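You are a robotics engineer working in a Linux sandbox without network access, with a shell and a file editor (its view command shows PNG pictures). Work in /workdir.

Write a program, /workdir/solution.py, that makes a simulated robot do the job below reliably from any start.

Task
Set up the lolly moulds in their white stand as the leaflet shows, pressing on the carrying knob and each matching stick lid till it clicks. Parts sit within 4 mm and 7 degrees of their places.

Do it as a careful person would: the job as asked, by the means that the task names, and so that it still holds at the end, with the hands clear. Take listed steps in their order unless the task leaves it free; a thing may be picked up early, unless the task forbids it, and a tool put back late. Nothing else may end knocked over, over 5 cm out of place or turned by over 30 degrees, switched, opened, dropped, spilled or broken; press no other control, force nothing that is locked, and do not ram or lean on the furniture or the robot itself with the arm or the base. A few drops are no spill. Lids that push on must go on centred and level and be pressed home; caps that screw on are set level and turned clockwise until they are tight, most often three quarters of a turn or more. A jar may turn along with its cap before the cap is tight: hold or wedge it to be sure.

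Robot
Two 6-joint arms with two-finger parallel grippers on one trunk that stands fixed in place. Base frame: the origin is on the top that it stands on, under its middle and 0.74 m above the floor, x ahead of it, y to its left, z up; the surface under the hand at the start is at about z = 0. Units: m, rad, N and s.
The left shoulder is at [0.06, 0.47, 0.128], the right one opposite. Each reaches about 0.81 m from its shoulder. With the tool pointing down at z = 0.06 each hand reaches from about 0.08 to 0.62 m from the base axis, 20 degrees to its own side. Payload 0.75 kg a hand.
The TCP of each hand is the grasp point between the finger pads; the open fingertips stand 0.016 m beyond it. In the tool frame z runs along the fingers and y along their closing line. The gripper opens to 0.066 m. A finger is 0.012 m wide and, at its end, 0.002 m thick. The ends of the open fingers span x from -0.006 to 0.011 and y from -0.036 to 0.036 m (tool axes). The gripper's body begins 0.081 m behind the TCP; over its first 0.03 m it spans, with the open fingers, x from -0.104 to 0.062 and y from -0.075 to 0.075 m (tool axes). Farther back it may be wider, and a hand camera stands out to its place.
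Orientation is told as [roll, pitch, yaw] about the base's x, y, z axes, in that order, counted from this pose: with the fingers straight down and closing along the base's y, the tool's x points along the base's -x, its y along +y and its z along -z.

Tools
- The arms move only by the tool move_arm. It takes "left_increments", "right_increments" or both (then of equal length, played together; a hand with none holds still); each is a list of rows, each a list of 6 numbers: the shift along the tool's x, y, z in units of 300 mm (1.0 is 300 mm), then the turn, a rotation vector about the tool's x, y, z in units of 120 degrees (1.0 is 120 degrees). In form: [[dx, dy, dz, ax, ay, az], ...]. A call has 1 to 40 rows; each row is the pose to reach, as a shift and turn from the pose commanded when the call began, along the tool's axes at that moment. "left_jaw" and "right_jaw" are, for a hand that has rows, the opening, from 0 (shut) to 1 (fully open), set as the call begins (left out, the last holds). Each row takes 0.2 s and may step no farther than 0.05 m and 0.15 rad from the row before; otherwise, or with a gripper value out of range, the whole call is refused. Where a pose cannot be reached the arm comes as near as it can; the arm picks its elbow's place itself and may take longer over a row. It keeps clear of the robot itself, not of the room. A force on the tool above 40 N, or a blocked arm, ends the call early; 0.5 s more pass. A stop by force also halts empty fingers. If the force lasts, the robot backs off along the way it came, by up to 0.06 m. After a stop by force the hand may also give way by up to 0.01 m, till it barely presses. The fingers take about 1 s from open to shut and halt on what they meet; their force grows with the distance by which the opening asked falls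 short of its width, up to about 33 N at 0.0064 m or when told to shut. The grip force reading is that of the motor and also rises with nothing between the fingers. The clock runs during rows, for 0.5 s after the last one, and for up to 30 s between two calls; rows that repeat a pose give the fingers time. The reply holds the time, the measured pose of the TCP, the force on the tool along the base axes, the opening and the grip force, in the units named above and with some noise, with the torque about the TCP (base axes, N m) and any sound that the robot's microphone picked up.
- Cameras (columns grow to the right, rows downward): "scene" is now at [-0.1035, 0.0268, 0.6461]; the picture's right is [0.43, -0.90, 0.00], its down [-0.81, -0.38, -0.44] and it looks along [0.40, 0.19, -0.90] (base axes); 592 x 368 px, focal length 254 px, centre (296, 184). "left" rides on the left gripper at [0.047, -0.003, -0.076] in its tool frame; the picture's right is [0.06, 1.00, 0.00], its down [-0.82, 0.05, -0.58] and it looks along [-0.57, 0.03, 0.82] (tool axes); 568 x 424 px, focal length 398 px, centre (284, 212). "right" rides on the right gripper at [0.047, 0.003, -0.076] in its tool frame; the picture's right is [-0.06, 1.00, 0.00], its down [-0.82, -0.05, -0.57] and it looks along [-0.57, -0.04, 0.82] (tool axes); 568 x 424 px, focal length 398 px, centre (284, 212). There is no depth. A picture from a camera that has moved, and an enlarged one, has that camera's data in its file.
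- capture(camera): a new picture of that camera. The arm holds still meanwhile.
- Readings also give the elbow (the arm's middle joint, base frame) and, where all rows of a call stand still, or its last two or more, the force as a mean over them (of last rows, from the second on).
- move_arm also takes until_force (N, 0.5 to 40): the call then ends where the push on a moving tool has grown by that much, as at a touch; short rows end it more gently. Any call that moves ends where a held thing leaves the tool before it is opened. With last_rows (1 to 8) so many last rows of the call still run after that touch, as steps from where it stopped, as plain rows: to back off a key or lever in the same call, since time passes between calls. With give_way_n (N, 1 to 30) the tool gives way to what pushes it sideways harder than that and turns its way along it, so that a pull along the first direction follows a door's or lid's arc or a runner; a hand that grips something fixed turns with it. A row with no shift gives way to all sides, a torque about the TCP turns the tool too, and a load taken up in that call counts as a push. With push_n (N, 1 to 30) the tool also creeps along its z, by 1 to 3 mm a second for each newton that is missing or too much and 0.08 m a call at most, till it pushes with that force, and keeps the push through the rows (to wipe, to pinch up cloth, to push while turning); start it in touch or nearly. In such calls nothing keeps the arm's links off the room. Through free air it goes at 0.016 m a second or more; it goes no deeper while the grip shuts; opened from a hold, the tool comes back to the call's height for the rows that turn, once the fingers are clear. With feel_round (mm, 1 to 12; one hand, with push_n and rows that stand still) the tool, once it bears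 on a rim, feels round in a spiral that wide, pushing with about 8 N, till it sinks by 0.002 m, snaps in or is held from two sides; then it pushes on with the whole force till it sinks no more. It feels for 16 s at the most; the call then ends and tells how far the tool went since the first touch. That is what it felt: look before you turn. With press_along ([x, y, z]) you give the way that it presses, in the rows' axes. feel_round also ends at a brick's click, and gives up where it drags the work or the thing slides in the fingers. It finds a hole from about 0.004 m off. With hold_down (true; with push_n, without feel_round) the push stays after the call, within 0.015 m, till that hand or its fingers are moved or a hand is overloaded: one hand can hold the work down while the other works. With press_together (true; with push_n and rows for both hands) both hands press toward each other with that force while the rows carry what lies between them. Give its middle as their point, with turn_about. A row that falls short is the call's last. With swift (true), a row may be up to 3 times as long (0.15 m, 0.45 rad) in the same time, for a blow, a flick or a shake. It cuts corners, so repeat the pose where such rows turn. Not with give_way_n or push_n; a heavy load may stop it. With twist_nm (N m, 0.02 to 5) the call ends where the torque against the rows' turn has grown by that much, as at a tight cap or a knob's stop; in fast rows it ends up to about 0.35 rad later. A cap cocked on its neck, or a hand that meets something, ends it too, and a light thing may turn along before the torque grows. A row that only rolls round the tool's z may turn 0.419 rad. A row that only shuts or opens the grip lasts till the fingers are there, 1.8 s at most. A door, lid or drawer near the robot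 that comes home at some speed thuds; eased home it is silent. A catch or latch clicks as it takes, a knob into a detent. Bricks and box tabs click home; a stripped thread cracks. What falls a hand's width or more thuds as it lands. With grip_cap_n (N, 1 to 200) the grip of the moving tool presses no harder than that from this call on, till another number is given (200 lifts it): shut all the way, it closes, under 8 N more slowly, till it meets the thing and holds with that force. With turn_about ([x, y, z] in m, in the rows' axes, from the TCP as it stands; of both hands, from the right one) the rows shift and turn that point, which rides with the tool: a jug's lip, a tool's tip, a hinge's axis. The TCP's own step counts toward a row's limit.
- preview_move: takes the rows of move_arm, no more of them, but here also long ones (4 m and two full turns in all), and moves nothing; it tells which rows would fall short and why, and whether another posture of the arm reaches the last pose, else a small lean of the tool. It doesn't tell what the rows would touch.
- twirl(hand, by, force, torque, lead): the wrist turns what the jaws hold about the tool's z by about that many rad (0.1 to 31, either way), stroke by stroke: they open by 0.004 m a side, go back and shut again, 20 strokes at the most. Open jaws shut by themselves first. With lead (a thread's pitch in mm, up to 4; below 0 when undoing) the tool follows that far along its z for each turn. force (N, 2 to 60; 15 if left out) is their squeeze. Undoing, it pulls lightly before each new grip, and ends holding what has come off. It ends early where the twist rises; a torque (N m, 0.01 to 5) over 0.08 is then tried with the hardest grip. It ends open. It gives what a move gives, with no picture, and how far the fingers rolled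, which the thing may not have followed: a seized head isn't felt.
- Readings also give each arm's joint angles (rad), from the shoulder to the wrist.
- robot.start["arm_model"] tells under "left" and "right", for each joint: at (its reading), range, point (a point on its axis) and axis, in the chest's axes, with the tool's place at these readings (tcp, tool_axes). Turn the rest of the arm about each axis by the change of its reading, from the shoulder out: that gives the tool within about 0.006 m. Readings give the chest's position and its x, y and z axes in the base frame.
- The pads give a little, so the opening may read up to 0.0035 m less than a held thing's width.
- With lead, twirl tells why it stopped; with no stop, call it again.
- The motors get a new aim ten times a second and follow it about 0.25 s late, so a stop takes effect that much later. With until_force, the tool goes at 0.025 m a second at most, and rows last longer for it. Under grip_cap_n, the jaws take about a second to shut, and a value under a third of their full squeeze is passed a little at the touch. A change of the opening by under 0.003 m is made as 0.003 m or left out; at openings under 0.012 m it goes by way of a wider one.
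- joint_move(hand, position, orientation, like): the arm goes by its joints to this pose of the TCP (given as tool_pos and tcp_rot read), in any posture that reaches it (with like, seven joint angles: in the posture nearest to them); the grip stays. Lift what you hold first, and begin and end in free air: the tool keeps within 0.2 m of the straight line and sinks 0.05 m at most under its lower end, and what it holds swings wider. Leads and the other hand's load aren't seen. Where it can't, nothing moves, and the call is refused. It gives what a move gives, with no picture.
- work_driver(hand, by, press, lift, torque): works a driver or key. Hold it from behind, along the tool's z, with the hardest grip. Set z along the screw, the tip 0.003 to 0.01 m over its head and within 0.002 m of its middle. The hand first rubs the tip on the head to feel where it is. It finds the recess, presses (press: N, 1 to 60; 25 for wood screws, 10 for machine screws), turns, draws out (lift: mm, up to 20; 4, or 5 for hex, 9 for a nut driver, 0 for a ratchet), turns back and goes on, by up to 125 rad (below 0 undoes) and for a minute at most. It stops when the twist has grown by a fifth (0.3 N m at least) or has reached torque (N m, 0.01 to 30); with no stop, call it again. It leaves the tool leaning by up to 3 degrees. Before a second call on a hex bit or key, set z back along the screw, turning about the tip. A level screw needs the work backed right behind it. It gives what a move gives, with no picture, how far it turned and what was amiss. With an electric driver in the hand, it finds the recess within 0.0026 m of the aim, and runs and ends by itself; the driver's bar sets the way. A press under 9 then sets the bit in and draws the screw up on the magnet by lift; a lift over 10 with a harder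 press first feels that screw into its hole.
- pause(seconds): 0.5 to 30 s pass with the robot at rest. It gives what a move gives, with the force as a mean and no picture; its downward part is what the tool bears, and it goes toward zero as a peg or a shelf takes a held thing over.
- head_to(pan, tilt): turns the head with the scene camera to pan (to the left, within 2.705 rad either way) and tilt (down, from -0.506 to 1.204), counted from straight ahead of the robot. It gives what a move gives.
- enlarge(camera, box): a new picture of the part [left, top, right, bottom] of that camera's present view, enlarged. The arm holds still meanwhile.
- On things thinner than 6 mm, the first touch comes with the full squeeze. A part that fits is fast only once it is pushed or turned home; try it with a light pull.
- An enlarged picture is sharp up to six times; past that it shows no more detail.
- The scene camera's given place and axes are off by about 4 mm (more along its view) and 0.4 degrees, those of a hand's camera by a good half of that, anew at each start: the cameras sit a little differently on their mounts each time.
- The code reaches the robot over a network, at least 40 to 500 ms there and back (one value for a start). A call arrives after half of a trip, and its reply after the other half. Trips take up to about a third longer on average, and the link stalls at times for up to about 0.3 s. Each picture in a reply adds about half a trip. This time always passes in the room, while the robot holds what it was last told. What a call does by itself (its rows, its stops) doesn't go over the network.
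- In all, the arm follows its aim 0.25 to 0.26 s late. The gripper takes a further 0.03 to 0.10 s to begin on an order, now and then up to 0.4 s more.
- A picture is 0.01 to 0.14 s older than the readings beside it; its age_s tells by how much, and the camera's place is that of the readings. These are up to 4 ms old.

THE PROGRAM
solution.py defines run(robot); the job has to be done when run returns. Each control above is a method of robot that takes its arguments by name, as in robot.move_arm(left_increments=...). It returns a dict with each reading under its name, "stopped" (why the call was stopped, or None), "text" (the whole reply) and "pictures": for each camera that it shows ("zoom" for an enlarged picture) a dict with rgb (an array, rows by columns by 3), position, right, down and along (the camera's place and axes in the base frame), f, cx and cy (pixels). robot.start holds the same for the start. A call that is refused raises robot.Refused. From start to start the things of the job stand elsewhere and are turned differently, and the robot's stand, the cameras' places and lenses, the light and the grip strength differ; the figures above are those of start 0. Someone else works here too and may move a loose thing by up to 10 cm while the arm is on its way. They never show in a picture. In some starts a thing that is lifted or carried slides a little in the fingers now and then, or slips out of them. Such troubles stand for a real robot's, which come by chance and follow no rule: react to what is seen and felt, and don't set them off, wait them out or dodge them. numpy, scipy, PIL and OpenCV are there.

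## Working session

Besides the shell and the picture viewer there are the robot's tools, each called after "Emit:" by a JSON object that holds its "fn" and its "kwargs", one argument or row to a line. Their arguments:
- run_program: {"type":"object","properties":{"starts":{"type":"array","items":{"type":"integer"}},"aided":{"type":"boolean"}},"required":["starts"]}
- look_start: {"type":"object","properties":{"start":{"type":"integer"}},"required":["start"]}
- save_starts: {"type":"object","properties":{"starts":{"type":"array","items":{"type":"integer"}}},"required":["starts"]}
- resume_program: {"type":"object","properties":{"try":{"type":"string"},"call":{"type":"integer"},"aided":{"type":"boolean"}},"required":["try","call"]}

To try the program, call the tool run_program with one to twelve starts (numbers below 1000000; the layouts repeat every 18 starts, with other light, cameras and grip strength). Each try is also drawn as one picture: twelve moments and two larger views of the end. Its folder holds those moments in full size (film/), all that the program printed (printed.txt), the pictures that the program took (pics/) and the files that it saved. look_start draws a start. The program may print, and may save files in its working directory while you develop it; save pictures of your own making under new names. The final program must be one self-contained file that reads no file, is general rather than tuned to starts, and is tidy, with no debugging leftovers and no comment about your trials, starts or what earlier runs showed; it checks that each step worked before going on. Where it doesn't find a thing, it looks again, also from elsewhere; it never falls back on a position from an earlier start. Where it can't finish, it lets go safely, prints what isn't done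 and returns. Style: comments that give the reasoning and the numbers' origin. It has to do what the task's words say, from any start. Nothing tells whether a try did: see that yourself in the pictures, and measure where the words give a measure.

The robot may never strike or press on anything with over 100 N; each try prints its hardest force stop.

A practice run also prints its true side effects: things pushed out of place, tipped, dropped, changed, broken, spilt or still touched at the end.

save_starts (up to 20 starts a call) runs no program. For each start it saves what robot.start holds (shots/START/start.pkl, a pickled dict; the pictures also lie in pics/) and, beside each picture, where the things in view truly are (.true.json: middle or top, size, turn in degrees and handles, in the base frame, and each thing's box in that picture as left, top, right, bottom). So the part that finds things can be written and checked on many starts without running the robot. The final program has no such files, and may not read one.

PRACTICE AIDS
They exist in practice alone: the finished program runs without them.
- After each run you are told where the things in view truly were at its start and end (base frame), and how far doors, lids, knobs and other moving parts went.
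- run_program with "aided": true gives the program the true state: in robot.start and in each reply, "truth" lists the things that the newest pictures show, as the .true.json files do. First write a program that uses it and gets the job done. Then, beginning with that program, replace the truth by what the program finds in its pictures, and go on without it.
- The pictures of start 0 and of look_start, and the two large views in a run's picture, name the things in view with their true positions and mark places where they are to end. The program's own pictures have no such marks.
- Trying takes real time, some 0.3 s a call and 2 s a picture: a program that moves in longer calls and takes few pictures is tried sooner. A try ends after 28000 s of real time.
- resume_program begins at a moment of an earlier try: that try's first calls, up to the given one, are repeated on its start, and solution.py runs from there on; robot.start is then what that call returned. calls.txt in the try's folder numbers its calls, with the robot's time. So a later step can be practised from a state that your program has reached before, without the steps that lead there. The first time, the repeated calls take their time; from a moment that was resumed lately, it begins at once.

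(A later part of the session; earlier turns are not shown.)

```bash
cd /workdir; cat src/p6_space.py src/p7_plan.py
```

```text
# --------------------------------------------------------------------------------------
# Free space: the known things by their shapes, all else by a relief carved from pictures
# --------------------------------------------------------------------------------------

def find_leaflets(view, covers):
    """The poses of the folded leaflets. A leaflet is where paper hides the mat, so its outline
    is tried all over the back of the top, in a small copy of the picture, and then fitted."""
    scale = 0.25
    grid = (np.dstack(np.meshgrid(*[np.arange(n) for n in (view.size * scale).astype(int)])) + 0.5) / scale
    floor = view.on_level(grid, 0.0)
    counts = (floor[..., 0] < 0.68) & (floor[..., 1] < 0.65) & (covered(view, covers, scale=scale, size=grid.shape[1::-1]) == 0)
    vote = (sample(view.colour("white"), grid) - 2 * sample(view.colour("mat"), grid)) * counts
    corners = np.vstack(LEAFLET.corners)

    def outline(x, y, yaw):
        uv = view.project(corners @ about_z(yaw).T + (x, y, 0)) * scale - 0.5
        hull = cv2.convexHull((uv * 16).astype(np.int32))
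        return cv2.fillConvexPoly(np.zeros(vote.shape, np.uint8), hull, 1, shift=4)

    def score(place):
        return cv2.sumElems(cv2.bitwise_and(vote, vote, mask=outline(*place)))[0]

    found = []
    for _ in range(2):
        best = max(itertools.product(np.arange(0.45, 0.76, 0.03), np.arange(-0.9, 0.6, 0.04),
                                     np.arange(-40, 41, 20) * DEG), key=score)
        for step in (0.03, 0.02, 0.01, 0.01, 0.005, 0.003):
            best = max(best + box(*[(-step, 0, step)] * 3) * (1, 1, 5), key=score)
        if score(best) * (view.depth(np.r_[best[:2], 0]) / view.f / scale) ** 2 < 0.1 ** 2:
            break
        vote *= 1 - grown(outline(*best), 2)
        T = shift(*best[:2], 0) @ turn(Z, best[2])
        prior = np.linalg.inv(variance((5 * MM, 5 * MM, 0.1 * MM), (0.1 * DEG, 0.1 * DEG, 2 * DEG)))
        found.append(fit(view, LEAFLET, T, "white", prior, covers).T)
    return found


class Relief:
    """Heights of all that the filter doesn't follow: leaflets, the other set, the arms' feet. A
    spot counts as built over up to the lowest point above it through which the mat was seen."""

    CELL, CORNER, CELLS = 4 * MM, np.array([-0.44, -0.76]), (296, 380)
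    TALLEST = 0.27  # the leaflets are the tallest things on the top
    RADII = np.array([0, 4, 8, 12, 20, 28, 40, 52]) * MM

    def __init__(self):
        self.carved = np.full(self.CELLS, self.TALLEST, np.float32)
        self.leaflets, self.heights = [], None

    def cell_of(self, points):
        return ((points[..., :2] - self.CORNER) / self.CELL).astype(int).clip(0, np.array(self.CELLS) - 1)

    def carve(self, view, things):
        open_ = (view.colour("mat") > 0.5).astype(np.uint8)
        for thing in things:
            own = (view.colour(thing.colour) > 0.5).astype(np.uint8)
            open_ |= grown(covered(view, [thing]), 4) & grown(own, 6)
        open_ = 1 - grown(1 - open_, 2)  # stray pixels must not bore holes
        camera = np.array([[view.f, 0, view.centre[0] - 0.5], [0, view.f, view.centre[1] - 0.5], [0, 0, 1]])
        for z in np.arange(0, min(self.TALLEST, view.eye[2] - 0.03), 0.006):
            origin = np.r_[self.CORNER + self.CELL / 2, z] - view.eye
            warp = camera @ view.T[:3, :3].T @ np.c_[self.CELL * Y, self.CELL * X, origin]
            seen = cv2.warpPerspective(open_, warp, self.CELLS[::-1], flags=cv2.WARP_INVERSE_MAP)
            self.carved[(seen > 0) & (self.carved > z)] = z
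        for thing in things:
            footprint = np.zeros(self.CELLS, np.uint8)
            for corners in thing.shape.corners if thing.carrier is None else ():
                cells = self.cell_of(carry(thing.pose(), corners))[:, ::-1].astype(np.int32)
                cv2.fillConvexPoly(footprint, cv2.convexHull(cells), 1)
            self.carved[grown(footprint, 1) > 0] = 0
        self.heights = None

    def build(self):
        """The heights, widened by each of the RADII."""
        height = cv2.morphologyEx(self.carved, cv2.MORPH_OPEN, np.ones((3, 3), np.uint8))
        x, y = (self.CORNER[k] + (np.indices(self.CELLS)[k] + 0.5) * self.CELL for k in (0, 1))
        # Where no mat shows at the back and sides, there may be a wall.
        height[(height >= self.TALLEST) & ((x > 0.62) | (y > 0.6)) | (x > 0.73) | (np.abs(y) > 0.74)] = 2
        for T in self.leaflets:  # the mat shows under them, so carving can't tell their height
            u, v, _ = carry(inv(T), np.dstack([x, y, 0 * x])).transpose(2, 0, 1)
            under = (np.abs(u) < LEAFLET.half[0] + 0.015) & (np.abs(v) < LEAFLET.half[1] + 4 * MM)
            height[under] = np.interp(u + 3 * MM, *(LEAFLET_SECTION.T * MM))[under]
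        for shoulder in SHOULDER.values():  # an arm hides the mat round its own foot
            away = np.hypot(x - shoulder[0], y - shoulder[1])
            height = np.where(away < 0.06, 0.16, np.where(away < 0.2, np.minimum(height, 0.025), height))
        height[np.hypot(x + 0.05, y) < 0.03] = 2  # the head's pole
        height[height <= 0] = -1
        discs = [cv2.getStructuringElement(cv2.MORPH_ELLIPSE, (2 * round(r / self.CELL) + 1,) * 2)
                 for r in self.RADII]
        self.heights = np.dstack([cv2.dilate(height, disc) + r / 2 for disc, r in zip(discs, self.RADII)])

    def clearance(self, points):
        if self.heights is None:
            self.build()
        i, j = self.cell_of(points).T
        clear = (points[:, 2:] > self.heights[i, j]).all(0).sum()
        return self.RADII[clear - 1] + self.CELL / 2 if clear else -self.CELL


ROOMY = 20 * MM        # more clearance than this is of no further worth
LINK_RADIUS = 35 * MM


def clearance(world, points, ignore=(), radius=0.0):
    """How far balls round the points keep from everything that isn't held or ignored."""
    least = min(world.relief.clearance(points), ROOMY + radius)
    low, high = points.min(0) - least, points.max(0) + least
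    for thing in world.known():
        if thing not in ignore and not isinstance(thing.carrier, Tool):
            T = thing.pose()
            middle = carry(T, thing.shape.middle)
            if np.linalg.norm(middle - middle.clip(low, high)) < thing.shape.radius:
                least = thing.shape.clearance(T, points, least)
    return least - radius


def arm_clearance(world, side, q, gap, ignore=()):
    tool, (shoulder, _, elbow, wrist, _, _), _ = chain(side, q)
    points = carry(tool, hand_points(round(gap, 3)))
    links = np.vstack([np.linspace(shoulder, elbow, 9)[6:], np.linspace(elbow, wrist, 10)])
    # Fingertips have to go close to the top, whose height is well known: that gap counts threefold.
    return min(clearance(world, points, ignore), 3 * points[:, 2].min(),
               clearance(world, links, ignore, LINK_RADIUS))


def reach(side, T):
    """The angles for a tool pose, if they leave room for the joints' offsets and for corrections."""
    q = solve_arm(side, T)
    if q is None or q[2] < 0.55 or q[4] < 0.2 or (q < LOWEST + 0.12).any() or (q > HIGHEST - 0.12).any():
        return None
    return q


def straight(side, A, B, step=0.02):
    """The angles along a straight way from tool pose A (left out) to B, or None."""
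    move = between(A, B)
    count = int(max(np.linalg.norm(move[:3]) / step, np.linalg.norm(move[3:]) / (4 * step))) + 1
    way = [reach(side, nudged(A, move * k / count)) for k in range(count + 1)]
    if any(q is None for q in way) or np.abs(np.diff(way, axis=0)).max() > 1.0:
        return None
    return way[1:]


def drawn_in(q):
    """The arm held high and close, clear of all on the top, facing the way that it does in q."""
    return np.array([q[0], -0.45, 1.55, 0, np.pi - 1.1, q[5]])


def raised(side, q):
    T = chain(side, q)[0]
    inward = unit((SHOULDER[side] - T[:3, 3]) * (1, 1, 0))
    ways = (reach(side, shift(*(0.07 * Z + back * inward)) @ T) for back in (0, 0.03, 0.06))
    return next((way for way in ways if way is not None and np.abs(way - q).max() < 1), q)


def route(world, side, start, goal, gap, load=None):
    """Joint waypoints from start to goal: the shortest of a few ways that keeps clear, or the
    one that keeps clearest. load: the points of what is held, in the tool's axes."""

    def free(q):
        room = arm_clearance(world, side, q, gap)
        return room if load is None else min(room, clearance(world, carry(chain(side, q)[0], load)))

    def leg(a, b):
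        count = int(max(apart(chain(side, a)[0], chain(side, b)[0])[0] / 0.025, np.abs(b - a).max() / 0.12)) + 1
        return min(free(a + (b - a) * k / count) for k in range(1, count + 1))

    wanted = min(ROOMY, free(start), free(goal)) - 1 * MM
    up_a, up_b, in_a, in_b = raised(side, start), raised(side, goal), drawn_in(start), drawn_in(goal)
    best = None
    for vias in ([], [up_b], [up_a], [up_a, up_b], [in_b, up_b], [up_a, in_a], [in_a, in_b],
                 [up_a, in_a, in_b, up_b]):
        way = [start] + vias + [goal]
        room = min(leg(a, b) for a, b in zip(way, way[1:]))
        if best is None or room > best[0]:
            best = room, way[1:]
        if room >= wanted:
            break
    return best[1]


def vantages(world, side, point, distance, yaw=None, margin=ROOMY):
    """Angles from which the hand's camera sees the point above its fingers, the best first:
    nearly from above, and turned by about this yaw."""
    outward = np.arctan2(*(point - SHOULDER[side])[1::-1])
    camera, found = world.cameras[side].T, []
    ray = camera[:3, :3] @ unit(np.array([0, -0.2, 1]))
    for turned, tilt in itertools.product(np.arange(-150, 151, 30) * DEG, np.array([-20, 0, 20, 40]) * DEG):
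        R = about_z(outward) @ about_y(-tilt) @ about_z(turned) @ TOOL_DOWN
        q = reach(side, pose(R, point - R @ (camera[:3, 3] + distance * ray)))
        slant = angle_between(R @ ray, -Z)
        if q is not None and slant < 55 * DEG:
            found.append((slant + (0.1 * abs(turned) if yaw is None else abs(turned - yaw)), q))
    for _, q in sorted(found, key=lambda pair: pair[0]):
        if arm_clearance(world, side, q, FULL_GAP) >= margin:
            yield q


# --------------------------------------------------------------------------------------
# Planning: which hand takes a part where, whether it changes hands, and how it goes in
# --------------------------------------------------------------------------------------

OTHER = {"left": "right", "right": "left"}
LEAST_ROOM = 2 * MM
LOOK_BACK, HAND_BACK = 0.09, 0.07  # how far back along the fingers a pick and a handover begin


class Grip:
    """G: the tool's pose in the part's axes. width: of the part between the pads. final: the
    fingers hold the part's upper end, so that it can go in. plain: square to the part."""

    def __init__(self, G, width, cost, final, plain=False):
        self.G, self.width, self.cost, self.final, self.plain = G, width, cost, final, plain

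    def gap(self, spare=24 * MM):
        return round(min(self.width + spare, FULL_GAP), 3)


def grips_at(point, closing, width, depth, slants, cost=0.0, final=False):
    """Grips on a point of a part (mm), with the fingertips reaching depth past it. A slant is the
    angle about the closing line from the approach that comes down the part's own axis."""
    found = []
    for slant, flip in itertools.product(slants, (1, -1)):
        z = turn(closing, slant * DEG)[:3, :3] @ -Z
        R = np.c_[np.cross(flip * closing, z), flip * closing, z]
        # The middle of the pads lies 2 mm off the tool's axis, towards the camera.
        G = pose(R, np.array(point) * MM - R @ (2 * MM, 0, FINGERTIP - depth * MM))
        skew = abs((slant + 45) % 90 - 45)
        found.append(Grip(G, width * MM, cost + skew / 45, final and abs(slant) <= 45, skew == 0))
    return found


ALONG = range(-45, 46, 15)
ACROSS = [sign * 90 + slant for sign in (1, -1) for slant in ALONG]
GRIPS = {
    lid_kind: grips_at((0, 0, 19), X, 11.4, 12, ALONG, final=True)                 # the handle's faces
    + grips_at((0, 0, 24), Y, 19.5, 12, ALONG, 0.6, final=True)                    # its edges
    + grips_at((0, 0, 26), Y, 20, 6, ACROSS, 0.6)
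    + grips_at((0, 0, -27), Y, 10.6, 10, ACROSS) + grips_at((0, 0, -42), Y, 10.6, 10, ACROSS, 0.5)
    + grips_at((0, 0, 1.7), Y, 54, 9, (-105, -90, -75, 75, 90, 105), 1.5),         # the plate's ends
    mould_kind: sum((grips_at((0, y, 77), X, 24, 12, ALONG, abs(y) / 30, final=True) for y in (0, -9, 9)), [])
    + grips_at((0, 0, 77), Y, 48, 12, ALONG, 0.4, final=True)
    + grips_at((0, 0, 25), X, 21.5, 12, ACROSS, 0.5) + grips_at((0, 0, 25), Y, 46, 6, ACROSS, 0.5)
    + grips_at((0, 0, 60), X, 23, 12, ACROSS, 0.8) + grips_at((0, 0, 60), Y, 47, 6, ACROSS, 0.8),
    knob_kind: grips_at((0, 0, 92), Y, 28, 10, ALONG, final=True)                  # the head
    + grips_at((0, 0, 38), Y, 18.5, 9, ACROSS) + grips_at((0, 0, 24), Y, 19.5, 9, ACROSS, 0.4)
    + grips_at((0, 0, 68), Y, 16.7, 9, ACROSS, 0.8),
}


def spins(part):
    """The turns about its own axis that leave a part looking the same."""
    return [turn(Z, angle) for angle in np.arange(0, 2 * np.pi, np.pi / (6 if part.kind is knob_kind else 1))]


def strain(q):
    """The cost of a posture: a stretched arm sags and sticks most, and limits leave no room."""
    return 3 * max(0, 0.95 - q[2]) + 2 * max(0, abs(q[5]) - 2.6) + 0.2 * abs(q[3])


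def tightness(room):
    return 5 * max(0, 1 - room / (12 * MM)) ** 2


def back(T, distance):
    return T @ shift(0, 0, -distance)


class Step:
    """One step of a plan: the hand 'side' picks, takes over or puts in, with this grip."""

    def __init__(self, action, side, grip, cost, **details):
        self.action, self.side, self.grip, self.cost = action, side, grip, cost
        self.__dict__.update(details)


def way_out(world, part, side, T, gap):
    """Tool poses that lead the part from the grasp T to free air, or None. A standing part
    rises straight; one that lies under something is first drawn out sideways."""
    held = carry(inv(T) @ part.pose(), part.kind.skin)
    if part.pose()[2, 2] > 0.8:
        ways = [[shift(0, 0, 0.075 if part.kind is lid_kind else 0.03) @ T]]
    else:
        ways = [[]] + [[nudged(T, np.r_[far * np.cos(a), far * np.sin(a), rise, 0, 0, yaw * DEG])]
                       for far, yaw in ((0.012, 0), (0.025, 0), (0.012, 30), (0.012, -30), (0.04, 0), (0.025, 30),
                                        (0.025, -30), (0.06, 0), (0.02, 60), (0.02, -60))
                       for rise in (0.01, 0.025) for a in np.arange(8) * np.pi / 4]
    ignore = (part, world.holder) if part.pose()[2, 2] > 0.8 else (part,)
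    least = min(clearance(world, carry(T, held), ignore) - 1 * MM, 2 * MM)
    for way in ways:
        way = way + [back((way or [T])[-1], 0.05 if part.pose()[2, 2] > 0.8 else LOOK_BACK)]
        legs = [straight(side, A, B, 0.012) for A, B in zip([T] + way, way)]
        if all(legs):
            stops = sum(legs, [])
            if (all(clearance(world, carry(chain(side, q)[0], held), ignore) > least for q in stops)
                    and all(arm_clearance(world, side, q, gap, (part,)) > LEAST_ROOM / 2 for q in stops[::2])):
                return way
    return None


def pick_choices(part):
    """Picks that an arm can reach, unchecked. The hand may lean a little about the axis of a
    lying part, which then rolls to suit the pads."""
    P = part.pose()
    lies = P[2, 2] < 0.8
    turned = [LEVEL]
    if part.kind is knob_kind:
        turned = [turn(Z, np.arctan2(P[2, 1], P[2, 0]))] if lies else spins(part)
    for grip, spin, side in itertools.product(GRIPS[part.kind], turned, SHOULDER):
        for lean in (0, -12, 12, -24, 24, -36, 36) if lies and grip.width < 0.03 else (0,):
            T = P @ spin @ turn(Z, lean * DEG) @ grip.G
            slant = angle_between(T[:3, 2], -Z)
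            q = reach(side, T) if slant < 62 * DEG else None
            if q is not None:
                lean_cost = abs(lean) / (40 if part.kind is knob_kind else 15)
                yield Step("pick", side, grip, grip.cost + strain(q) + slant + lean_cost,
                           G=inv(P) @ T, rolled=turn(Z, -lean * DEG) @ inv(spin) @ inv(P) @ T)


def check_pick(world, part, step):
    """Adds the cost of the surroundings to a pick; False if they rule it out."""
    T = part.pose() @ step.G
    way, q = straight(step.side, T, back(T, LOOK_BACK), 0.023), reach(step.side, T)
    if way is None or arm_clearance(world, step.side, way[-1], FULL_GAP) < 3 * LEAST_ROOM:
        return False
    best = None
    for spare, cost in ((24 * MM, 0), (14 * MM, 0.7)):
        gap = step.grip.gap(spare)
        room = arm_clearance(world, step.side, q, gap, (part,))
        if room > LEAST_ROOM and part.shape.clearance(part.pose(), carry(T, hand_points(gap)), ROOMY) > LEAST_ROOM:
            room = min([room] + [arm_clearance(world, step.side, p, gap, (part,)) for p in way[:-1]])
            if room > LEAST_ROOM and (best is None or cost + tightness(room) < best[0]):
                best = cost + tightness(room), gap
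            if room > 12 * MM:
                break
    if best is None:
        return False
    step.gap, step.out = best[1], way_out(world, part, step.side, T, step.grip.width)
    if step.out is None:
        return False
    step.cost += best[0] + 0.5 * len(step.out)
    return True


# How far above its seat a part hovers with its lower end 15 to 25 mm over the opening.
HOVER = {knob_kind: 0.035, mould_kind: 0.064, lid_kind: 0.072}


def put_in(world, part, side, grip, seat):
    """The best way to put the part in with this grip, or None."""
    best = None
    for spin in spins(part) if grip.final else ():
        # Beside the knob there may be no room to follow a mould right down; it then slides the rest.
        for short in (0, 0.012, 0.024) if part.kind is mould_kind else (0,):
            T = shift(0, 0, short) @ seat @ spin @ grip.G
            q = reach(side, T)
            if q is None or (best and strain(q) + 100 * short >= best.cost - grip.cost):
                continue
            ways = [straight(side, T, shift(0, 0, HOVER[part.kind] - short) @ T), straight(side, T, back(T, 0.06))]
            if None in ways:
                continue
            room = min(arm_clearance(world, side, p, grip.gap(14 * MM), (part,)) for p in [q] + sum(ways, []))
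            cost = grip.cost + strain(ways[0][-1]) + 100 * short + tightness(room) + angle_between(T[:3, 2], -Z)
            if room > 1.5 * LEAST_ROOM and (best is None or cost < best.cost):
                best = Step("put", side, grip, cost, spin=spin, short=short)
    return best


def hands_clear(giver, taker):
    """Can the taker come in and the giver leave, the part being where both grips have it?"""
    for a, b in ((giver, taker), (taker, giver)):
        shape, points = hand_shape(a.gap()), hand_points(b.gap())
        if any(shape.clearance(a.G, carry(back(b.G, away), points), ROOMY) < 8 * MM for away in (0, 0.03, HAND_BACK)):
            return False
    return True


def meeting(world, part, side, giver, taker):
    """The best pose of the part for the hand 'side' to take it over, with its cost, or None.
    The two hands come down on it from their own sides, about equally steeply."""
    grips = {side: taker, OTHER[side]: giver}
    left, right = grips["left"].G[:3, 2], grips["right"].G[:3, 2]
    if not 55 * DEG < angle_between(left, right) < 150 * DEG or not hands_clear(giver, taker):
        return None
    down, across = unit(left + right), unit(right - left)
    level = pose(np.array([np.cross(across, -down), across, -down]))
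    middle = (giver.G[:3, 3] + taker.G[:3, 3]) / 2
    options = []
    for (x, z), pitch, yaw in itertools.product(((0.27, 0.19), (0.2, 0.19), (0.27, 0.25)), (0, -20, 20), (0, 20, -20)):
        P = shift(x, 0, z) @ turn(Z, yaw * DEG) @ turn(Y, pitch * DEG) @ level @ shift(*-middle)
        qs = {hand: reach(hand, P @ grips[hand].G) for hand in grips}
        if all(q is not None for q in qs.values()):
            options.append((sum(map(strain, qs.values())) + z + (abs(pitch) + abs(yaw)) / 100, P, qs))
    for cost, P, qs in sorted(options, key=lambda option: option[0]):
        ways = {hand: straight(hand, P @ grip.G, back(P @ grip.G, HAND_BACK)) for hand, grip in grips.items()}
        if (all(ways.values()) and clearance(world, carry(P, part.kind.skin), (part,)) >= ROOMY
                and all(arm_clearance(world, hand, q, FULL_GAP, (part,)) > 0.015
                        for hand in grips for q in (qs[hand], ways[hand][-1]))):
            return cost, P
    return None


HANDOVER_COST = 3.0


def plan(world, part, seat, held=None, shun=()):
    """The cheapest steps from where the part lies, or from held = (side, grip), to its seat;
    None if there are none. It is an A* search in which the dear checks are made last."""
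    endings = {(side, grip): put_in(world, part, side, grip, seat) for side in SHOULDER for grip in GRIPS[part.kind]}
    if held:
        endings[held] = put_in(world, part, *held, seat)
    cheapest = {side: min((step.cost for step in endings.values() if step and step.side == side), default=np.inf)
                for side in SHOULDER}
    queue, count, done = [], itertools.count(), set()

    def offer(spent, steps, checked):
        last = steps[-1]
        ending = endings[last.side, last.grip]
        to_come = 0 if last.action == "put" else min(
            ending.cost if ending else np.inf, HANDOVER_COST + cheapest[OTHER[last.side]],
            2 * HANDOVER_COST + cheapest[last.side])
        if to_come < np.inf:
            heapq.heappush(queue, (spent + last.cost + to_come, next(count), spent, steps, checked))

    for step in [Step("hold", *held, 0)] if held else pick_choices(part):
        step.cost += sum(2.0 for G in shun if step.action == "pick" and np.allclose(G, step.grip.G))
        offer(0, [step], step.action == "hold")
    while queue and next(count) < 40000:
        _, _, spent, steps, checked = heapq.heappop(queue)
        last = steps[-1]
        if last.action == "put":
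            return steps
        if (last.side, last.grip) in done:
            continue
        if not checked:
            if last.action == "pick":
                checked = check_pick(world, part, last)
            elif found := meeting(world, part, last.side, steps[-2].grip, last.turned):
                checked, last.cost, last.place = True, last.cost + found[0], found[1]
            if checked:
                offer(spent, steps, True)
            continue
        done.add((last.side, last.grip))
        spent += last.cost
        if endings[last.side, last.grip]:
            offer(spent, steps + [endings[last.side, last.grip]], True)
        side = OTHER[last.side]
        for grip in GRIPS[part.kind] if len(steps) < 4 else ():
            if ((endings[side, grip] or grip.plain) and (side, grip) not in done
                    and np.linalg.norm(grip.G[:3, 3] - last.grip.G[:3, 3]) > 0.02):
                for spin in spins(part)[::3 if part.kind is knob_kind else 1]:
                    turned = Grip(spin @ grip.G, grip.width, grip.cost, grip.final)
                    offer(spent, steps + [Step("take", side, grip, HANDOVER_COST + grip.cost, turned=turned)], False)
    return None


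COLOURS = ("teal", "yellow", "pink")


def seats(far_row):
    """The leaflet's steps, each a list of (kind, colour, pose in the stand's axes). Seen from
    above, the colours run one way in one row and back in the other."""
    rows = [[(colour, shift(50 * MM * column * row, 43 * MM * row, FLOOR_Z))
             for column, colour in zip((-1, 0, 1), COLOURS)] for row in (far_row, -far_row)]
    return ([[(knob_kind, "white", shift(0, 0, DECK_Z))]]
            + [[(mould_kind, colour, T) for colour, T in row] for row in rows]
            + [[(lid_kind, colour, T @ shift(0, 0, MOULD_H)) for colour, T in row] for row in rows])
```

```bash
cd /workdir; cat solution.py; cat dev/lib.py dev/det.py dev/cal.py dev/plantest.py dev/layouts.py dev/sheet.py
```

```text
import itertools

import cv2
import numpy as np
from scipy.spatial import ConvexHull
from scipy.spatial.transform import Rotation

MM = 0.001
DEG = np.pi / 180
X, Y, Z = np.eye(3)


# --------------------------------------------------------------------------------------
# Poses: 4 x 4 matrices that take a thing's own axes into the base frame
# --------------------------------------------------------------------------------------

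def pose(rotation=np.eye(3), place=(0, 0, 0)):
    T = np.eye(4)
    T[:3, :3], T[:3, 3] = rotation, place
    return T


def shift(x, y, z):
    return pose(place=(x, y, z))


def turn(axis, angle=1.0):
    return pose(cv2.Rodrigues(np.asarray(axis, float) * angle)[0])


def inv(T):
    return pose(T[:3, :3].T, -T[:3, :3].T @ T[:3, 3])


def carry(T, points):
    return np.asarray(points) @ T[:3, :3].T + T[:3, 3]


def unit(v):
    return v / np.maximum(np.linalg.norm(v, axis=-1, keepdims=True), 1e-12)


def rotvec(R):
    return Rotation.from_matrix(R[:3, :3]).as_rotvec()


def nudged(T, step):
    """T shifted by step[:3] and turned about its own origin by step[3:] (base axes)."""
    return pose(turn(step[3:])[:3, :3] @ T[:3, :3], T[:3, 3] + step[:3])


def between(A, B):
    """The step that nudges A into B."""
    return np.r_[B[:3, 3] - A[:3, 3], rotvec(B[:3, :3] @ A[:3, :3].T)]


def apart(A, B):
    """Distance and angle between two poses."""
    step = between(A, B)
    return np.linalg.norm(step[:3]), np.linalg.norm(step[3:])


def angle_between(a, b):
    return np.arccos(np.clip(np.dot(unit(a), unit(b)), -1, 1))


def yaw_of(T):
    return np.arctan2(T[1, 0], T[0, 0])


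# --------------------------------------------------------------------------------------
# Shapes: unions of convex solids, with points along their edges for the edge fitter
# --------------------------------------------------------------------------------------

def along_segment(a, b, spacing):
    count = max(1, int(round(np.linalg.norm(b - a) / spacing)))
    return a + np.outer((np.arange(count) + 0.5) / count, b - a)


class Shape:
    """solids: point clouds, each standing for its convex hull. rims: (outline, depth) of
    level rims, anticlockwise about +z, that show as lines inside the silhouette. A depth is
    the thickness of the plate round a hole: where its wall shows, the lower edge is the sharp one."""

    def __init__(self, solids, rims=(), spacing=2 * MM):
        self.corners = [np.asarray(points, float) for points in solids]
        self.spacing = spacing
        self.planes, edges = [], []
        for points in self.corners:
            hull = ConvexHull(points)
            self.planes.append(np.unique(hull.equations.round(7), axis=0))
            for i, j in ((i, j) for i, row in enumerate(hull.neighbors) for j in row if i < j):
                n1, n2 = hull.equations[i, :3], hull.equations[j, :3]
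                if n1 @ n2 < 0.99995:
                    a, b = points[np.intersect1d(hull.simplices[i], hull.simplices[j])]
                    if np.linalg.norm(b - a) > 0.3 * spacing:
                        edges += [(p, unit(b - a), n1, n2) for p in along_segment(a, b, spacing)]
        self.edges = np.array(edges)
        lines = [(p, unit(b - a), np.cross(Z, unit(b - a)), depth * Z)
                 for rim, depth in rims for a, b in zip(rim, np.roll(rim, -1, 0))
                 if np.linalg.norm(b - a) > 0.3 * spacing for p in along_segment(a, b, spacing)]
        self.lines = np.array(lines).reshape(-1, 4, 3)
        everything = np.vstack(self.corners)
        self.middle = (everything.min(0) + everything.max(0)) / 2
        self.radius = np.linalg.norm(everything - self.middle, axis=1).max()

    def blocks(self, eye, points, reach=1.0, grow=0.0):
        """Which of the rays from the eye to the points (times reach) pass through the shape?"""
        hit = np.zeros(len(points), bool)
        rays = points - eye
        for planes in self.planes:
            start = planes[:, :3] @ eye + planes[:, 3] - grow
            slope = rays @ planes[:, :3].T
            cut = -start / np.where(np.abs(slope) < 1e-12, 1e-12, slope)
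            enter = np.where(slope < 0, cut, 0).max(1)
            leave = np.where(slope >= 0, cut, reach).min(1)
            hit |= enter < np.minimum(leave, reach)
        return hit

    def distance(self, points):
        """Distance of points from the shape (a lower bound near corners; negative inside)."""
        return np.min([(points @ p[:, :3].T + p[:, 3]).max(-1) for p in self.planes], axis=0)

    def outline(self, eye):
        """Points, tangents and outward directions of what an eye sees of the shape's edges,
        and which of them lie on the silhouette."""
        point, tangent, n1, n2 = self.edges.transpose(1, 0, 2)
        view = eye - point
        keep = ((n1 * view).sum(1) > 0) != ((n2 * view).sum(1) > 0)
        point, tangent, view = point[keep], tangent[keep], view[keep]
        out = unit(np.cross(tangent, view))
        out *= np.sign((out * (n1 + n2)[keep]).sum(1))[:, None]
        # A point is on the silhouette if a ray just beside it misses the whole shape.
        keep = ~self.blocks(eye, point + 0.7 * MM * out, reach=10.0)
        point, tangent, out = point[keep], tangent[keep], out[keep]
        on_silhouette = np.ones(len(point), bool)
        if len(self.lines):
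            p, t, wall, depth = self.lines.transpose(1, 0, 2)
            o = unit(np.cross(t, eye - p))
            keep = ((unit(eye - p)[:, 2] > 0.15) & ~self.blocks(eye, p + 0.3 * MM * Z)
                    & self.blocks(eye, p + 0.7 * MM * o, reach=10.0)
                    & self.blocks(eye, p - 0.7 * MM * o, reach=10.0))
            p = p - depth * (((eye - p) * wall).sum(1) > 0)[:, None]
            point, tangent = np.vstack([point, p[keep]]), np.vstack([tangent, t[keep]])
            out = np.vstack([out, o[keep]])
            on_silhouette = np.r_[on_silhouette, np.zeros(keep.sum(), bool)]
        return point, tangent, out, on_silhouette


def oblong(width, length, radius, z, facets=3, middle=(0, 0)):
    """A rectangle with rounded corners at height z, anticlockwise."""
    points = []
    for quarter, (sx, sy) in enumerate(((1, 1), (-1, 1), (-1, -1), (1, -1))):
        for k in range(facets + 1 if radius else 1):
            a = (quarter + k / facets) * np.pi / 2
            points.append((middle[0] + sx * (width / 2 - radius) + radius * np.cos(a),
                           middle[1] + sy * (length / 2 - radius) + radius * np.sin(a), z))
    return np.array(points)


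def ring(radius, z, facets=24):
    a = np.arange(facets) * 2 * np.pi / facets
    return np.c_[radius * np.cos(a), radius * np.sin(a), np.full(facets, z)]


def box(xs, ys, zs):
    return np.array(list(itertools.product(xs, ys, zs)), float)


def blade(thickness, profile):
    """A flat piece, thin along x; profile lists (half width, z)."""
    return np.array([(sx * thickness / 2, sy * w, z) for w, z in profile
                     for sx in (-1, 1) for sy in (-1, 1)])


# --------------------------------------------------------------------------------------
# Arm kinematics. Lengths and ranges are those of robot.start["arm_model"]; the six angles
# are waist, shoulder, elbow, forearm roll, wrist pitch, tool roll, all right-handed.
# --------------------------------------------------------------------------------------

SHOULDER = {"left": np.array([0.06, 0.47, 0.128]), "right": np.array([0.06, -0.47, 0.128])}
READING_SIGN = {"left": np.array([-1, 1, 1, -1, 1, -1]), "right": np.ones(6)}
UPPER_ARM, FOREARM, WRIST_TO_TCP = np.array([0.06, 0, 0.30]), 0.30, 0.20
LOWEST = np.array([-3.054, -1.815, 0.035, -3.054, -1.832, -3.054])
HIGHEST = np.array([3.054, 1.221, 3.106, 3.054, 2.199, 3.054])
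TOOL_DOWN = np.diag([-1.0, 1.0, -1.0])


def about_y(a):
    c, s = np.cos(a), np.sin(a)
    return np.array([[c, 0, s], [0, 1, 0], [-s, 0, c]])


def about_z(a):
    c, s = np.cos(a), np.sin(a)
    return np.array([[c, -s, 0], [s, c, 0], [0, 0, 1]])


def chain(side, q):
    """The tool's pose, and a point and the direction of each joint's axis."""
    waist = about_z(q[0])
    elbow = SHOULDER[side] + waist @ about_y(q[1]) @ UPPER_ARM
    forearm = waist @ about_y(q[1] + q[2])
    wrist = elbow + FOREARM * forearm[:, 2]
    hand = forearm @ about_z(q[3]) @ about_y(q[4])
    tool = pose(hand @ about_z(q[5]), wrist + WRIST_TO_TCP * hand[:, 2])
    return (tool, np.array([SHOULDER[side], SHOULDER[side], elbow, wrist, wrist, wrist]),
            np.array([Z, waist[:, 1], waist[:, 1], forearm[:, 2], hand[:, 1], hand[:, 2]]))


def jacobian(side, q):
    tool, points, axes = chain(side, q)
    return np.vstack([np.cross(axes, tool[:3, 3] - points).T, axes.T])


def solve_arm(side, T):
    """The angles for a tool pose, facing it with the elbow up and the wrist bent downwards
    (the one posture that this program uses), or None if it is too far or too near."""
    wrist = T[:3, 3] - WRIST_TO_TCP * T[:3, 2] - SHOULDER[side]
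    upper, span = np.hypot(UPPER_ARM[0], UPPER_ARM[2]), np.sqrt(wrist @ wrist)
    cosine = (span ** 2 - upper ** 2 - FOREARM ** 2) / (2 * upper * FOREARM)
    if abs(cosine) >= 1:
        return None
    bend, offset = np.arccos(cosine), np.arctan2(UPPER_ARM[0], UPPER_ARM[2])
    waist = np.arctan2(wrist[1], wrist[0])
    shoulder = (np.arctan2(np.hypot(wrist[0], wrist[1]), wrist[2]) - offset
                - np.arctan2(FOREARM * np.sin(bend), upper + FOREARM * cosine))
    R = (about_z(waist) @ about_y(shoulder + bend + offset)).T @ T[:3, :3]
    return np.array([waist, shoulder, bend + offset, np.arctan2(R[1, 2], R[0, 2]),
                     np.arccos(np.clip(R[2, 2], -1, 1)), np.arctan2(R[2, 1], -R[2, 0])])
import pickle
def rd(r,s): return pose(Rotation.from_euler('xyz',r[s+'_tcp_rot']).as_matrix()@TOOL_DOWN,r[s+'_tool_pos'])
class A:
    def __init__(s,robot,side): s.robot=robot; s.side=side; s.T=rd(robot.start,side); s.aim=s.T.copy(); s.qa=solve_arm(side,s.aim)
    def go(s,q,hold=0):
        ps=[chain(s.side,s.qa+(q-s.qa)*t)[0] for t in np.linspace(0,1,30)]
        n=int(max(1,np.ceil(max(max(apart(a,b)[0]/0.045,apart(a,b)[1]/0.14) for a,b in zip(ps,ps[1:]))*29)))
        rows=[]
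        for k in range(1,n+1+hold):
            D=inv(s.aim)@chain(s.side,s.qa+(q-s.qa)*min(1,k/n))[0]; rows.append(list(np.r_[D[:3,3]/0.3,rotvec(D)/(120*DEG)]))
        r=s.robot.move_arm(**{s.side+'_increments':rows}); s.r=r
        if r['stopped']: print(r['stopped'])
        s.qa=q.copy(); s.aim=chain(s.side,q)[0]; s.T=rd(r,s.side); s.q=solve_arm(s.side,s.T)
def tool(side,p,yaw=0,tilt=0):
    az=np.arctan2(p[1]-SHOULDER[side][1],p[0]-0.06)
    return pose(about_z(az)@about_y(-tilt)@about_z(yaw)@TOOL_DOWN,p)
def run(robot):
    L,R=A(robot,'left'),A(robot,'right')
    for a in (L,R):
        p=a.T[:3,3].copy(); p[2]=0.3; p[:2]=SHOULDER[a.side][:2]+unit(p[:2]-SHOULDER[a.side][:2])*0.3
        a.go(solve_arm(a.side,tool(a.side,p)))
        a.go(solve_arm(a.side,tool(a.side,[0.29,SHOULDER[a.side][1],0.33])))
    robot.head_to(pan=0.12,tilt=1.0)
    p=robot.capture(camera='scene')['pictures']['scene']
    P=np.array([[x,y,0] for x in (-0.03,0.7) for y in (-0.5,0.62)]+[[0.6,0,0.27]]); d=P-p['position']
    uv=np.c_[p['cx']+p['f']*(d@p['right'])/(d@p['along']),p['cy']+p['f']*(d@p['down'])/(d@p['along'])]
    lo=np.clip(uv.min(0),0,[592,368]); hi=np.clip(uv.max(0),0,[592,368]); print(lo,hi,p['f'])
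    for l in (0,148,296):
        if l==148: continue
        for t in (0,184):
            z=robot.enlarge(camera='scene',box=[l,t,l+296,t+184])['pictures']['zoom']
    for a,pts in ((L,[([0.3,0.33,0.27],0,0),([0.36,0.12,0.27],1.0,0.1),([0.2,0.15,0.27],-1.2,0.0)]),(R,[([0.3,-0.3,0.29],0,0),([0.36,-0.1,0.29],-1.0,0.15),([0.2,-0.15,0.29],1.2,0.0)])):
        for pt,yaw,tilt in pts:
            a.go(solve_arm(a.side,tool(a.side,pt,yaw,tilt)),hold=1)
            robot.capture(camera=a.side)
        a.go(solve_arm(a.side,tool(a.side,[0.29,SHOULDER[a.side][1],0.33])))
    if abs(robot.start['left_tool_pos'][1]-0.444)>0.001: return
    log=[]
    for pt,tilt in (([0.33,0.3,0.2],0),([0.35,0.0,0.2],0.3)):
        q0=solve_arm('left',tool('left',pt,0,tilt)); L.go(q0)
        x=0
        for st in [4]*7+[-3]*14+[1.5]*8+[4]*4+[0]*2:
            x+=st*1e-3; L.go(q0+x); log.append(np.r_[x,L.q-q0,L.r['left_force']])
    pickle.dump(np.array(log),open('fr.pkl','wb'))
import sys,glob,os,json,pickle
_here=os.path.dirname(os.path.abspath(__file__))
for _f in sorted(glob.glob(_here+'/../src/p*.py')): exec(compile(open(_f).read(),_f,'exec'))
def load(png):
    j=json.load(open(png[:-4]+'.json'))
    p={k:(np.array(v) if isinstance(v,list) else v) for k,v in j.items()}
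    p['rgb']=cv2.imread(png)[:,:,::-1].copy()
    return p
def truth_pose(t,mid):
    T=turn(Z,t['yaw']*DEG)@turn(Y,t['tilt']*DEG)
    T[:3,3]=np.array(t['centre'])-T[:3,:3]@mid
    return T
def canvas(v,k=1):
    im=v.rgb.clip(0,255).astype(np.uint8)
    return cv2.resize(im,None,fx=k,fy=k,interpolation=cv2.INTER_CUBIC) if k!=1 else im.copy()
def draw(v,shape,T,im,col=(255,0,0)):
    k=im.shape[1]/v.size[0]
    P,_,_,s=shape.outline(carry(inv(T),v.eye))
    W=carry(T,P); ok=v.depth(W)>0.01
    for (u,w),q in zip(v.project(W[ok])*k,s[ok]):
        if 1<=u<im.shape[1] and 0<=w<im.shape[0]: im[int(w),int(u)]=col if q else (0,0,255); im[int(w),int(u)-1]=col if q else (0,0,255)
    return im
def save(ims,cols=1,name='tmp/a.png'):
    h=max(i.shape[0] for i in ims); w=max(i.shape[1] for i in ims); rows=(len(ims)+cols-1)//cols
    W=np.zeros((h*rows,w*cols,3),np.uint8)
    for k,i in enumerate(ims): W[(k//cols)*h:(k//cols)*h+i.shape[0],(k%cols)*w:(k%cols)*w+i.shape[1]]=i
    cv2.imwrite(name,W[:,:,::-1])
np.set_printoptions(precision=2,suppress=True,linewidth=170)
import sys,time; sys.path[:0]=['dev']
from lib import *
from layouts import layout
def mosaic(tiles):
    p=dict(tiles[0]); a,b,c,d=[t['rgb'] for t in tiles]; p['rgb']=np.hstack([np.vstack([a,b]),np.vstack([c,d])]); return p
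def getviews(d,s):
    st=pickle.load(open(f'shots/{s%18}/start.pkl','rb'))
    W=World(st)
    v=View(mosaic([load(f) for f in sorted(glob.glob(d+'/pics/*_zoom.png'))[:4]])); v.name='scene'; v.live=False
    W.cameras['scene'].T=v.T
    hs=[]
    for f in sorted(glob.glob(d+'/pics/*.png')):
        for side in SHOULDER:
            if f.endswith(side+'.png') and '000_' not in f:
                h=View(load(f)); h.name=side; h.live=False; h.gap=0.066; h.read=solve_arm(side,h.T@inv(W.mounts[side])); hs.append(h)
    return W,v,hs
def report(W,s):
    L=layout(s%18); out=[]
    for t in W.things:
        if t.T is None: out.append(f'{t}:MISSING'); continue
        if t.kind.name=='holder':
            out.append('H(%.0f,%.0f)'%tuple(t.middle()[:2]*1000)); continue
        nm={'stand':'lolly stand','knob':'carrying knob','mould':t.colour+' lolly mould','lid':t.colour+' stick lid'}[t.kind.name]
        e=min((t.middle()-np.array(x['centre']) for x in L if x['name']==nm),key=np.linalg.norm)*1000
        x=min((x for x in L if x['name']==nm),key=lambda x:np.linalg.norm(t.middle()-x['centre']))
        U=truth_pose(x,t.shape.middle); a=angle_between(U[:3,2],t.pose()[:3,2])/DEG if t.kind.name!='knob' else 0
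        b=angle_between(U[:3,1],t.pose()[:3,1])/DEG if t.kind.name!='knob' else 0; b=min(b,180-b)
        out.append('%.1f'%np.linalg.norm(e[:2] if t is W.stand else e)+(f'({t} {a:.0f},{b:.0f})' if max(a,b)>4 or np.linalg.norm(e)>15 else ''))
    return ' '.join(out)
if __name__=='__main__':
  for s in map(int,sys.argv[1:]):
    W,v,hs=getviews(f'runs/007_start{s}',s)
    t0=time.time(); W.search(v); print(s,'%.1fs'%(time.time()-t0),report(W,s))
    im=canvas(v)
    for t in W.known(): draw(v,t.shape,t.pose(),im)
    save([im])
import sys; sys.path[:0]=['dev']
from det import *
for s in map(int,sys.argv[1:]):
    W,v,hs=getviews(f'runs/007_start{s}',s)
    t0=time.time()
    if os.path.exists(f'tmp/found{s}.pkl'):
        for t,T in zip(W.things,pickle.load(open(f'tmp/found{s}.pkl','rb'))):
            if T is not None: W.put(t,T)
    else: W.search(v); pickle.dump([t.T for t in W.things],open(f'tmp/found{s}.pkl','wb'))
    pass; t1=time.time(); W.calibrate([v]+hs); t2=time.time()
    for h in hs: W.search(h,[v]+hs)
    print(s,'%.1f %.1f %.1fs'%(t1-t0,t2-t1,time.time()-t2),report(W,s))
    if 0: print('   ',*[W.tools[k].offset/DEG for k in W.tools],[len(W.observe(h,W.known())) for h in [v]+hs])
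    ims=[]
    for h in hs:
        W.enter(h); im=canvas(h)
        for sh,T in W.covers(h): draw(h,sh,T,im)
        ims.append(im)
    save(ims,3); pickle.dump([(h.name,h.T) for h in [v]+hs],open(f'tmp/cams{s}.pkl','wb'))
    L=layout(s); E=np.array([min((t.middle()-np.array(x['centre']) for x in L),key=np.linalg.norm) for t in W.known()])[2:]; Pn=np.array([t.middle() for t in W.known()])[2:]
    c=(Pn-Pn.mean(0))[:,:2]; print('      mean',E.mean(0)*1000,'scale %%: %.2f'%(100*(c*E[:,:2]).sum()/(c*c).sum()),'sd',np.sqrt(np.diag(W.P)[W.stand.rows])[:2]*1000)
import sys; sys.path[:0]=['dev']
from det import *
def desc(st):
    g=st.grip; G=g.G; p=carry(G,[0.002,0,0.006])*1000
    return f"{st.action[0:2]}{st.side[0].upper()}(z{p[2]:.0f} w{g.width*1000:.0f} a{angle_between(G[:3,2],-Z)/DEG:.0f} c{st.cost:.1f}"+(f" out{len(st.out)}" if st.action=='pick' and len(st.out)>1 else '')+(f" s{st.short*1000:.0f}" if st.action=='put' and st.short else '')+')'
if __name__=='__main__':
  for s in map(int,sys.argv[1:]):
    W,v,hs=getviews(f'runs/007_start{s}',s)
    for t,T in zip(W.things,pickle.load(open(f'tmp/found{s}.pkl','rb'))):
        if T is not None: W.put(t,T)
    W.calibrate([v]+hs)
    for h in hs: W.search(h,[v]+hs)
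    W.enter(v); W.relief.leaflets=find_leaflets(v,W.known())
    for h in [v]+hs: W.enter(h); W.relief.carve(h,W.known())
    S=W.stand.pose(); far=1 if (S[:3,1]@(S[:3,3]-SHOULDER['left']))>0 else -1
    print('START',s)
    for group in seats(far):
        group.sort(key=lambda g:-np.linalg.norm((S@g[2])[:3,3]-SHOULDER['left']))
        for kind,col,T in group:
            best=None; t0=time.time()
            for part in [t for t in W.known() if t.kind is kind and t.colour==col and t.carrier is None]:
                p=plan(W,part,S@T)
                if p and (best is None or sum(x.cost for x in p)<best[0]): best=(sum(x.cost for x in p),part,p)
            if best is None: print('  NONE',kind.name,col,'%.1fs'%(time.time()-t0)); continue
            if best[0]>(2 if kind is mould_kind else 6.5) or time.time()-t0>4: print('  ',best[1],'%.1fs'%(time.time()-t0),*map(desc,best[2]))
            W.put(best[1],S@T,W.stand)
import json,glob
def layout(s):
    seen={}
    for f in sorted(glob.glob(f'/workdir/shots/{s}/pics/*.true.json')):
        j=json.load(open(f))
        L=j if isinstance(j,list) else j.get('things',j)
        for t in L: seen[(t['name'],tuple(t.get('centre',t.get('top',[]))))]=t
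    return list(seen.values())
if __name__=='__main__':
  import numpy as np
  SH={'L':np.array([.06,.47]),'R':np.array([.06,-.47])}
  for s in range(18):
    T=layout(s)
    def f(t):
        c=np.array(t['centre'][:2]); return '%.0f/%.0f'%(100*np.linalg.norm(c-SH['L']),100*np.linalg.norm(c-SH['R']))+('' if t['tilt'] in(0,90,102) else 't%d'%t['tilt'])
    print(s,'ST',*[f(t) for t in T if t['name']=='lolly stand'],'| K',*[f(t) for t in T if 'knob' in t['name']],'| L',' '.join(f(t) for t in T if 'stick lid' in t['name']),'| M',' '.join(f(t) for t in T if 'lolly mould' in t['name']))
import sys
from PIL import Image, ImageDraw
def sheet(files,cols,out='tmp/a.png',scale=1.0,crop=None):
    ims=[Image.open(f).convert('RGB') for f in files]
    if crop: ims=[i.crop(crop) for i in ims]
    ims=[i.resize((int(i.width*scale),int(i.height*scale)),Image.LANCZOS) for i in ims]
    w=max(i.width for i in ims);h=max(i.height for i in ims)
    W=Image.new('RGB',(w*cols,h*((len(ims)+cols-1)//cols)))
    for k,(i,f) in enumerate(zip(ims,files)):
        ImageDraw.Draw(i).text((3,3),f.split('/')[-1][:-4],fill='yellow')
        W.paste(i,((k%cols)*w,(k//cols)*h))
    W.save(out)
if __name__=='__main__':
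    sheet(sys.argv[3:],int(sys.argv[1]),scale=float(sys.argv[2]))
```

View /workdir/start0/pics/000_scene.png

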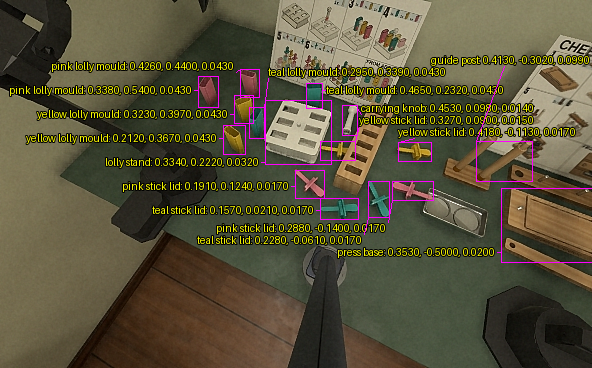

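```bash
cd /workdir; ls runs; ls runs/007_start0 runs/007_start0/pics; cat runs/007_start0/calls.txt | head -30; python3 dev/layouts.py; nproc; free -g
```

```text
002_start6
003_start15
004_start7
005_start15
006_start1
006_start12
007_start0
007_start1
007_start2
007_start3
007_start4
007_start5
007_start6
007_start7
007_start8
runs/007_start0:
calls.txt
film
film.png
fr.pkl
pics
printed.txt
solution.py

runs/007_start0/pics:
000_left.json
000_left.png
000_right.json
000_right.png
000_scene.json
000_scene.png
007_scene.json
007_scene.png
008_zoom.json
008_zoom.png
009_zoom.json
009_zoom.png
010_zoom.json
010_zoom.png
011_zoom.json
011_zoom.png
013_left.json
013_left.png
016_left.json
016_left.png
018_left.json
018_left.png
023_right.json
023_right.png
025_right.json
025_right.png
028_right.json
028_right.png
1 1.0 s move_arm
2 2.1 s move_arm
3 3.4 s move_arm
4 4.5 s move_arm
5 6.0 s head_to
6 6.1 s capture
7 6.4 s enlarge
8 6.7 s enlarge
9 7.0 s enlarge
10 7.3 s enlarge
11 9.1 s move_arm
12 9.3 s capture
13 11.5 s move_arm
14 11.7 s capture
15 16.3 s move_arm
16 16.5 s capture
17 20.7 s move_arm
18 22.6 s move_arm
19 22.9 s capture
20 25.1 s move_arm
21 25.2 s capture
22 29.8 s move_arm
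23 30.0 s capture
24 34.2 s move_arm
25 36.1 s move_arm
26 37.0 s move_arm
27 37.9 s move_arm
28 38.8 s move_arm
29 39.6 s move_arm
30 40.5 s move_arm
0 ST 37/74 | K 54/69 | L 65/40t103 68/51 46/50 56/44 46/62t91 37/61 | M 29/105 27/91 27/84 47/81 18/85 37/98
1 ST 54/46 | K 66/28 | L 85/35 90/25t103 74/22 58/36 79/23 68/47 | M 42/58 51/44 45/62 25/69 50/66 27/70
2 ST 27/69 | K 46/64t89 | L 65/52 62/47 44/51 50/68 44/74 59/38 | M 33/83 15/88 26/87 24/96 24/103 33/73
3 ST 53/51 | K 74/22 | L 54/40 63/33 65/38 79/29 82/36 64/30 | M 31/71 54/63 48/47 25/91 45/77 19/75
4 ST 42/70 | K 78/49 | L 62/37 38/62 51/77 59/69 51/45 80/61 | M 52/106 39/86 26/76 22/87 35/98 17/96
5 ST 44/71 | K 62/41 | L 64/45 44/52 74/47 72/55 56/40 72/37t103 | M 52/103 34/96 36/87 18/90 27/75 29/86
6 ST 52/59 | K 48/48 | L 59/40 80/28 63/33 83/42 77/25 69/40 | M 43/87 30/84 24/74 28/77 39/58 35/71
7 ST 39/75 | K 57/43t89 | L 69/50 50/80 54/42 43/61 63/56 35/63 | M 22/79 27/72 30/105 31/88 36/98 15/90
8 ST 41/67 | K 83/40 | L 29/65 72/44t107 68/31 53/47 68/39t107 60/34 | M 15/84 34/89 31/82 35/61 28/70 47/47
9 ST 58/55 | K 79/28t89 | L 77/24 58/36 35/59 73/37t91 46/50 83/36 | M 22/72 15/79 44/65 21/76 49/73 47/52
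10 ST 48/64 | K 74/34 | L 73/25 78/43 63/32 73/51 52/43 64/45 | M 30/69 39/59 27/78 54/88 33/80 39/82
11 ST 31/64 | K 79/39t89 | L 50/64 60/59 63/31 62/42t91 77/27 81/45 | M 42/59 57/41 39/86 45/50 41/78 33/71
12 ST 54/50 | K 75/25t89 | L 77/30 81/41 58/39 86/29 79/20 71/24 | M 37/67 27/68 29/79 43/52 59/60 22/76
13 ST 41/75 | K 69/36 | L 66/59t84 76/40 79/33 79/47 50/47 58/50 | M 18/78 29/66 45/56 37/59 22/91 37/94
14 ST 35/64 | K 79/52 | L 49/48 58/66 60/44t91 62/38 52/62 71/49 | M 35/83 38/95 39/76 58/107 33/89 47/67
15 ST 43/78 | K 67/45 | L 46/53 31/67 31/73 63/39 60/68 72/51 | M 23/95 37/66 39/103 35/92 24/73 29/87
16 ST 52/66 | K 55/39 | L 35/66 78/42 52/49 68/59 61/56t94 73/31 | M 26/83 34/60 56/96 42/84 49/81 43/54
17 ST 50/66 | K 76/43t89 | L 70/34 73/53t91 60/37 71/46 33/67 45/51 | M 32/93 26/70 15/86 29/76 41/94 36/78
2
               total        used        free      shared  buff/cache   available
Mem:               3           0           3           0           0           3
Swap:              0           0           0
```

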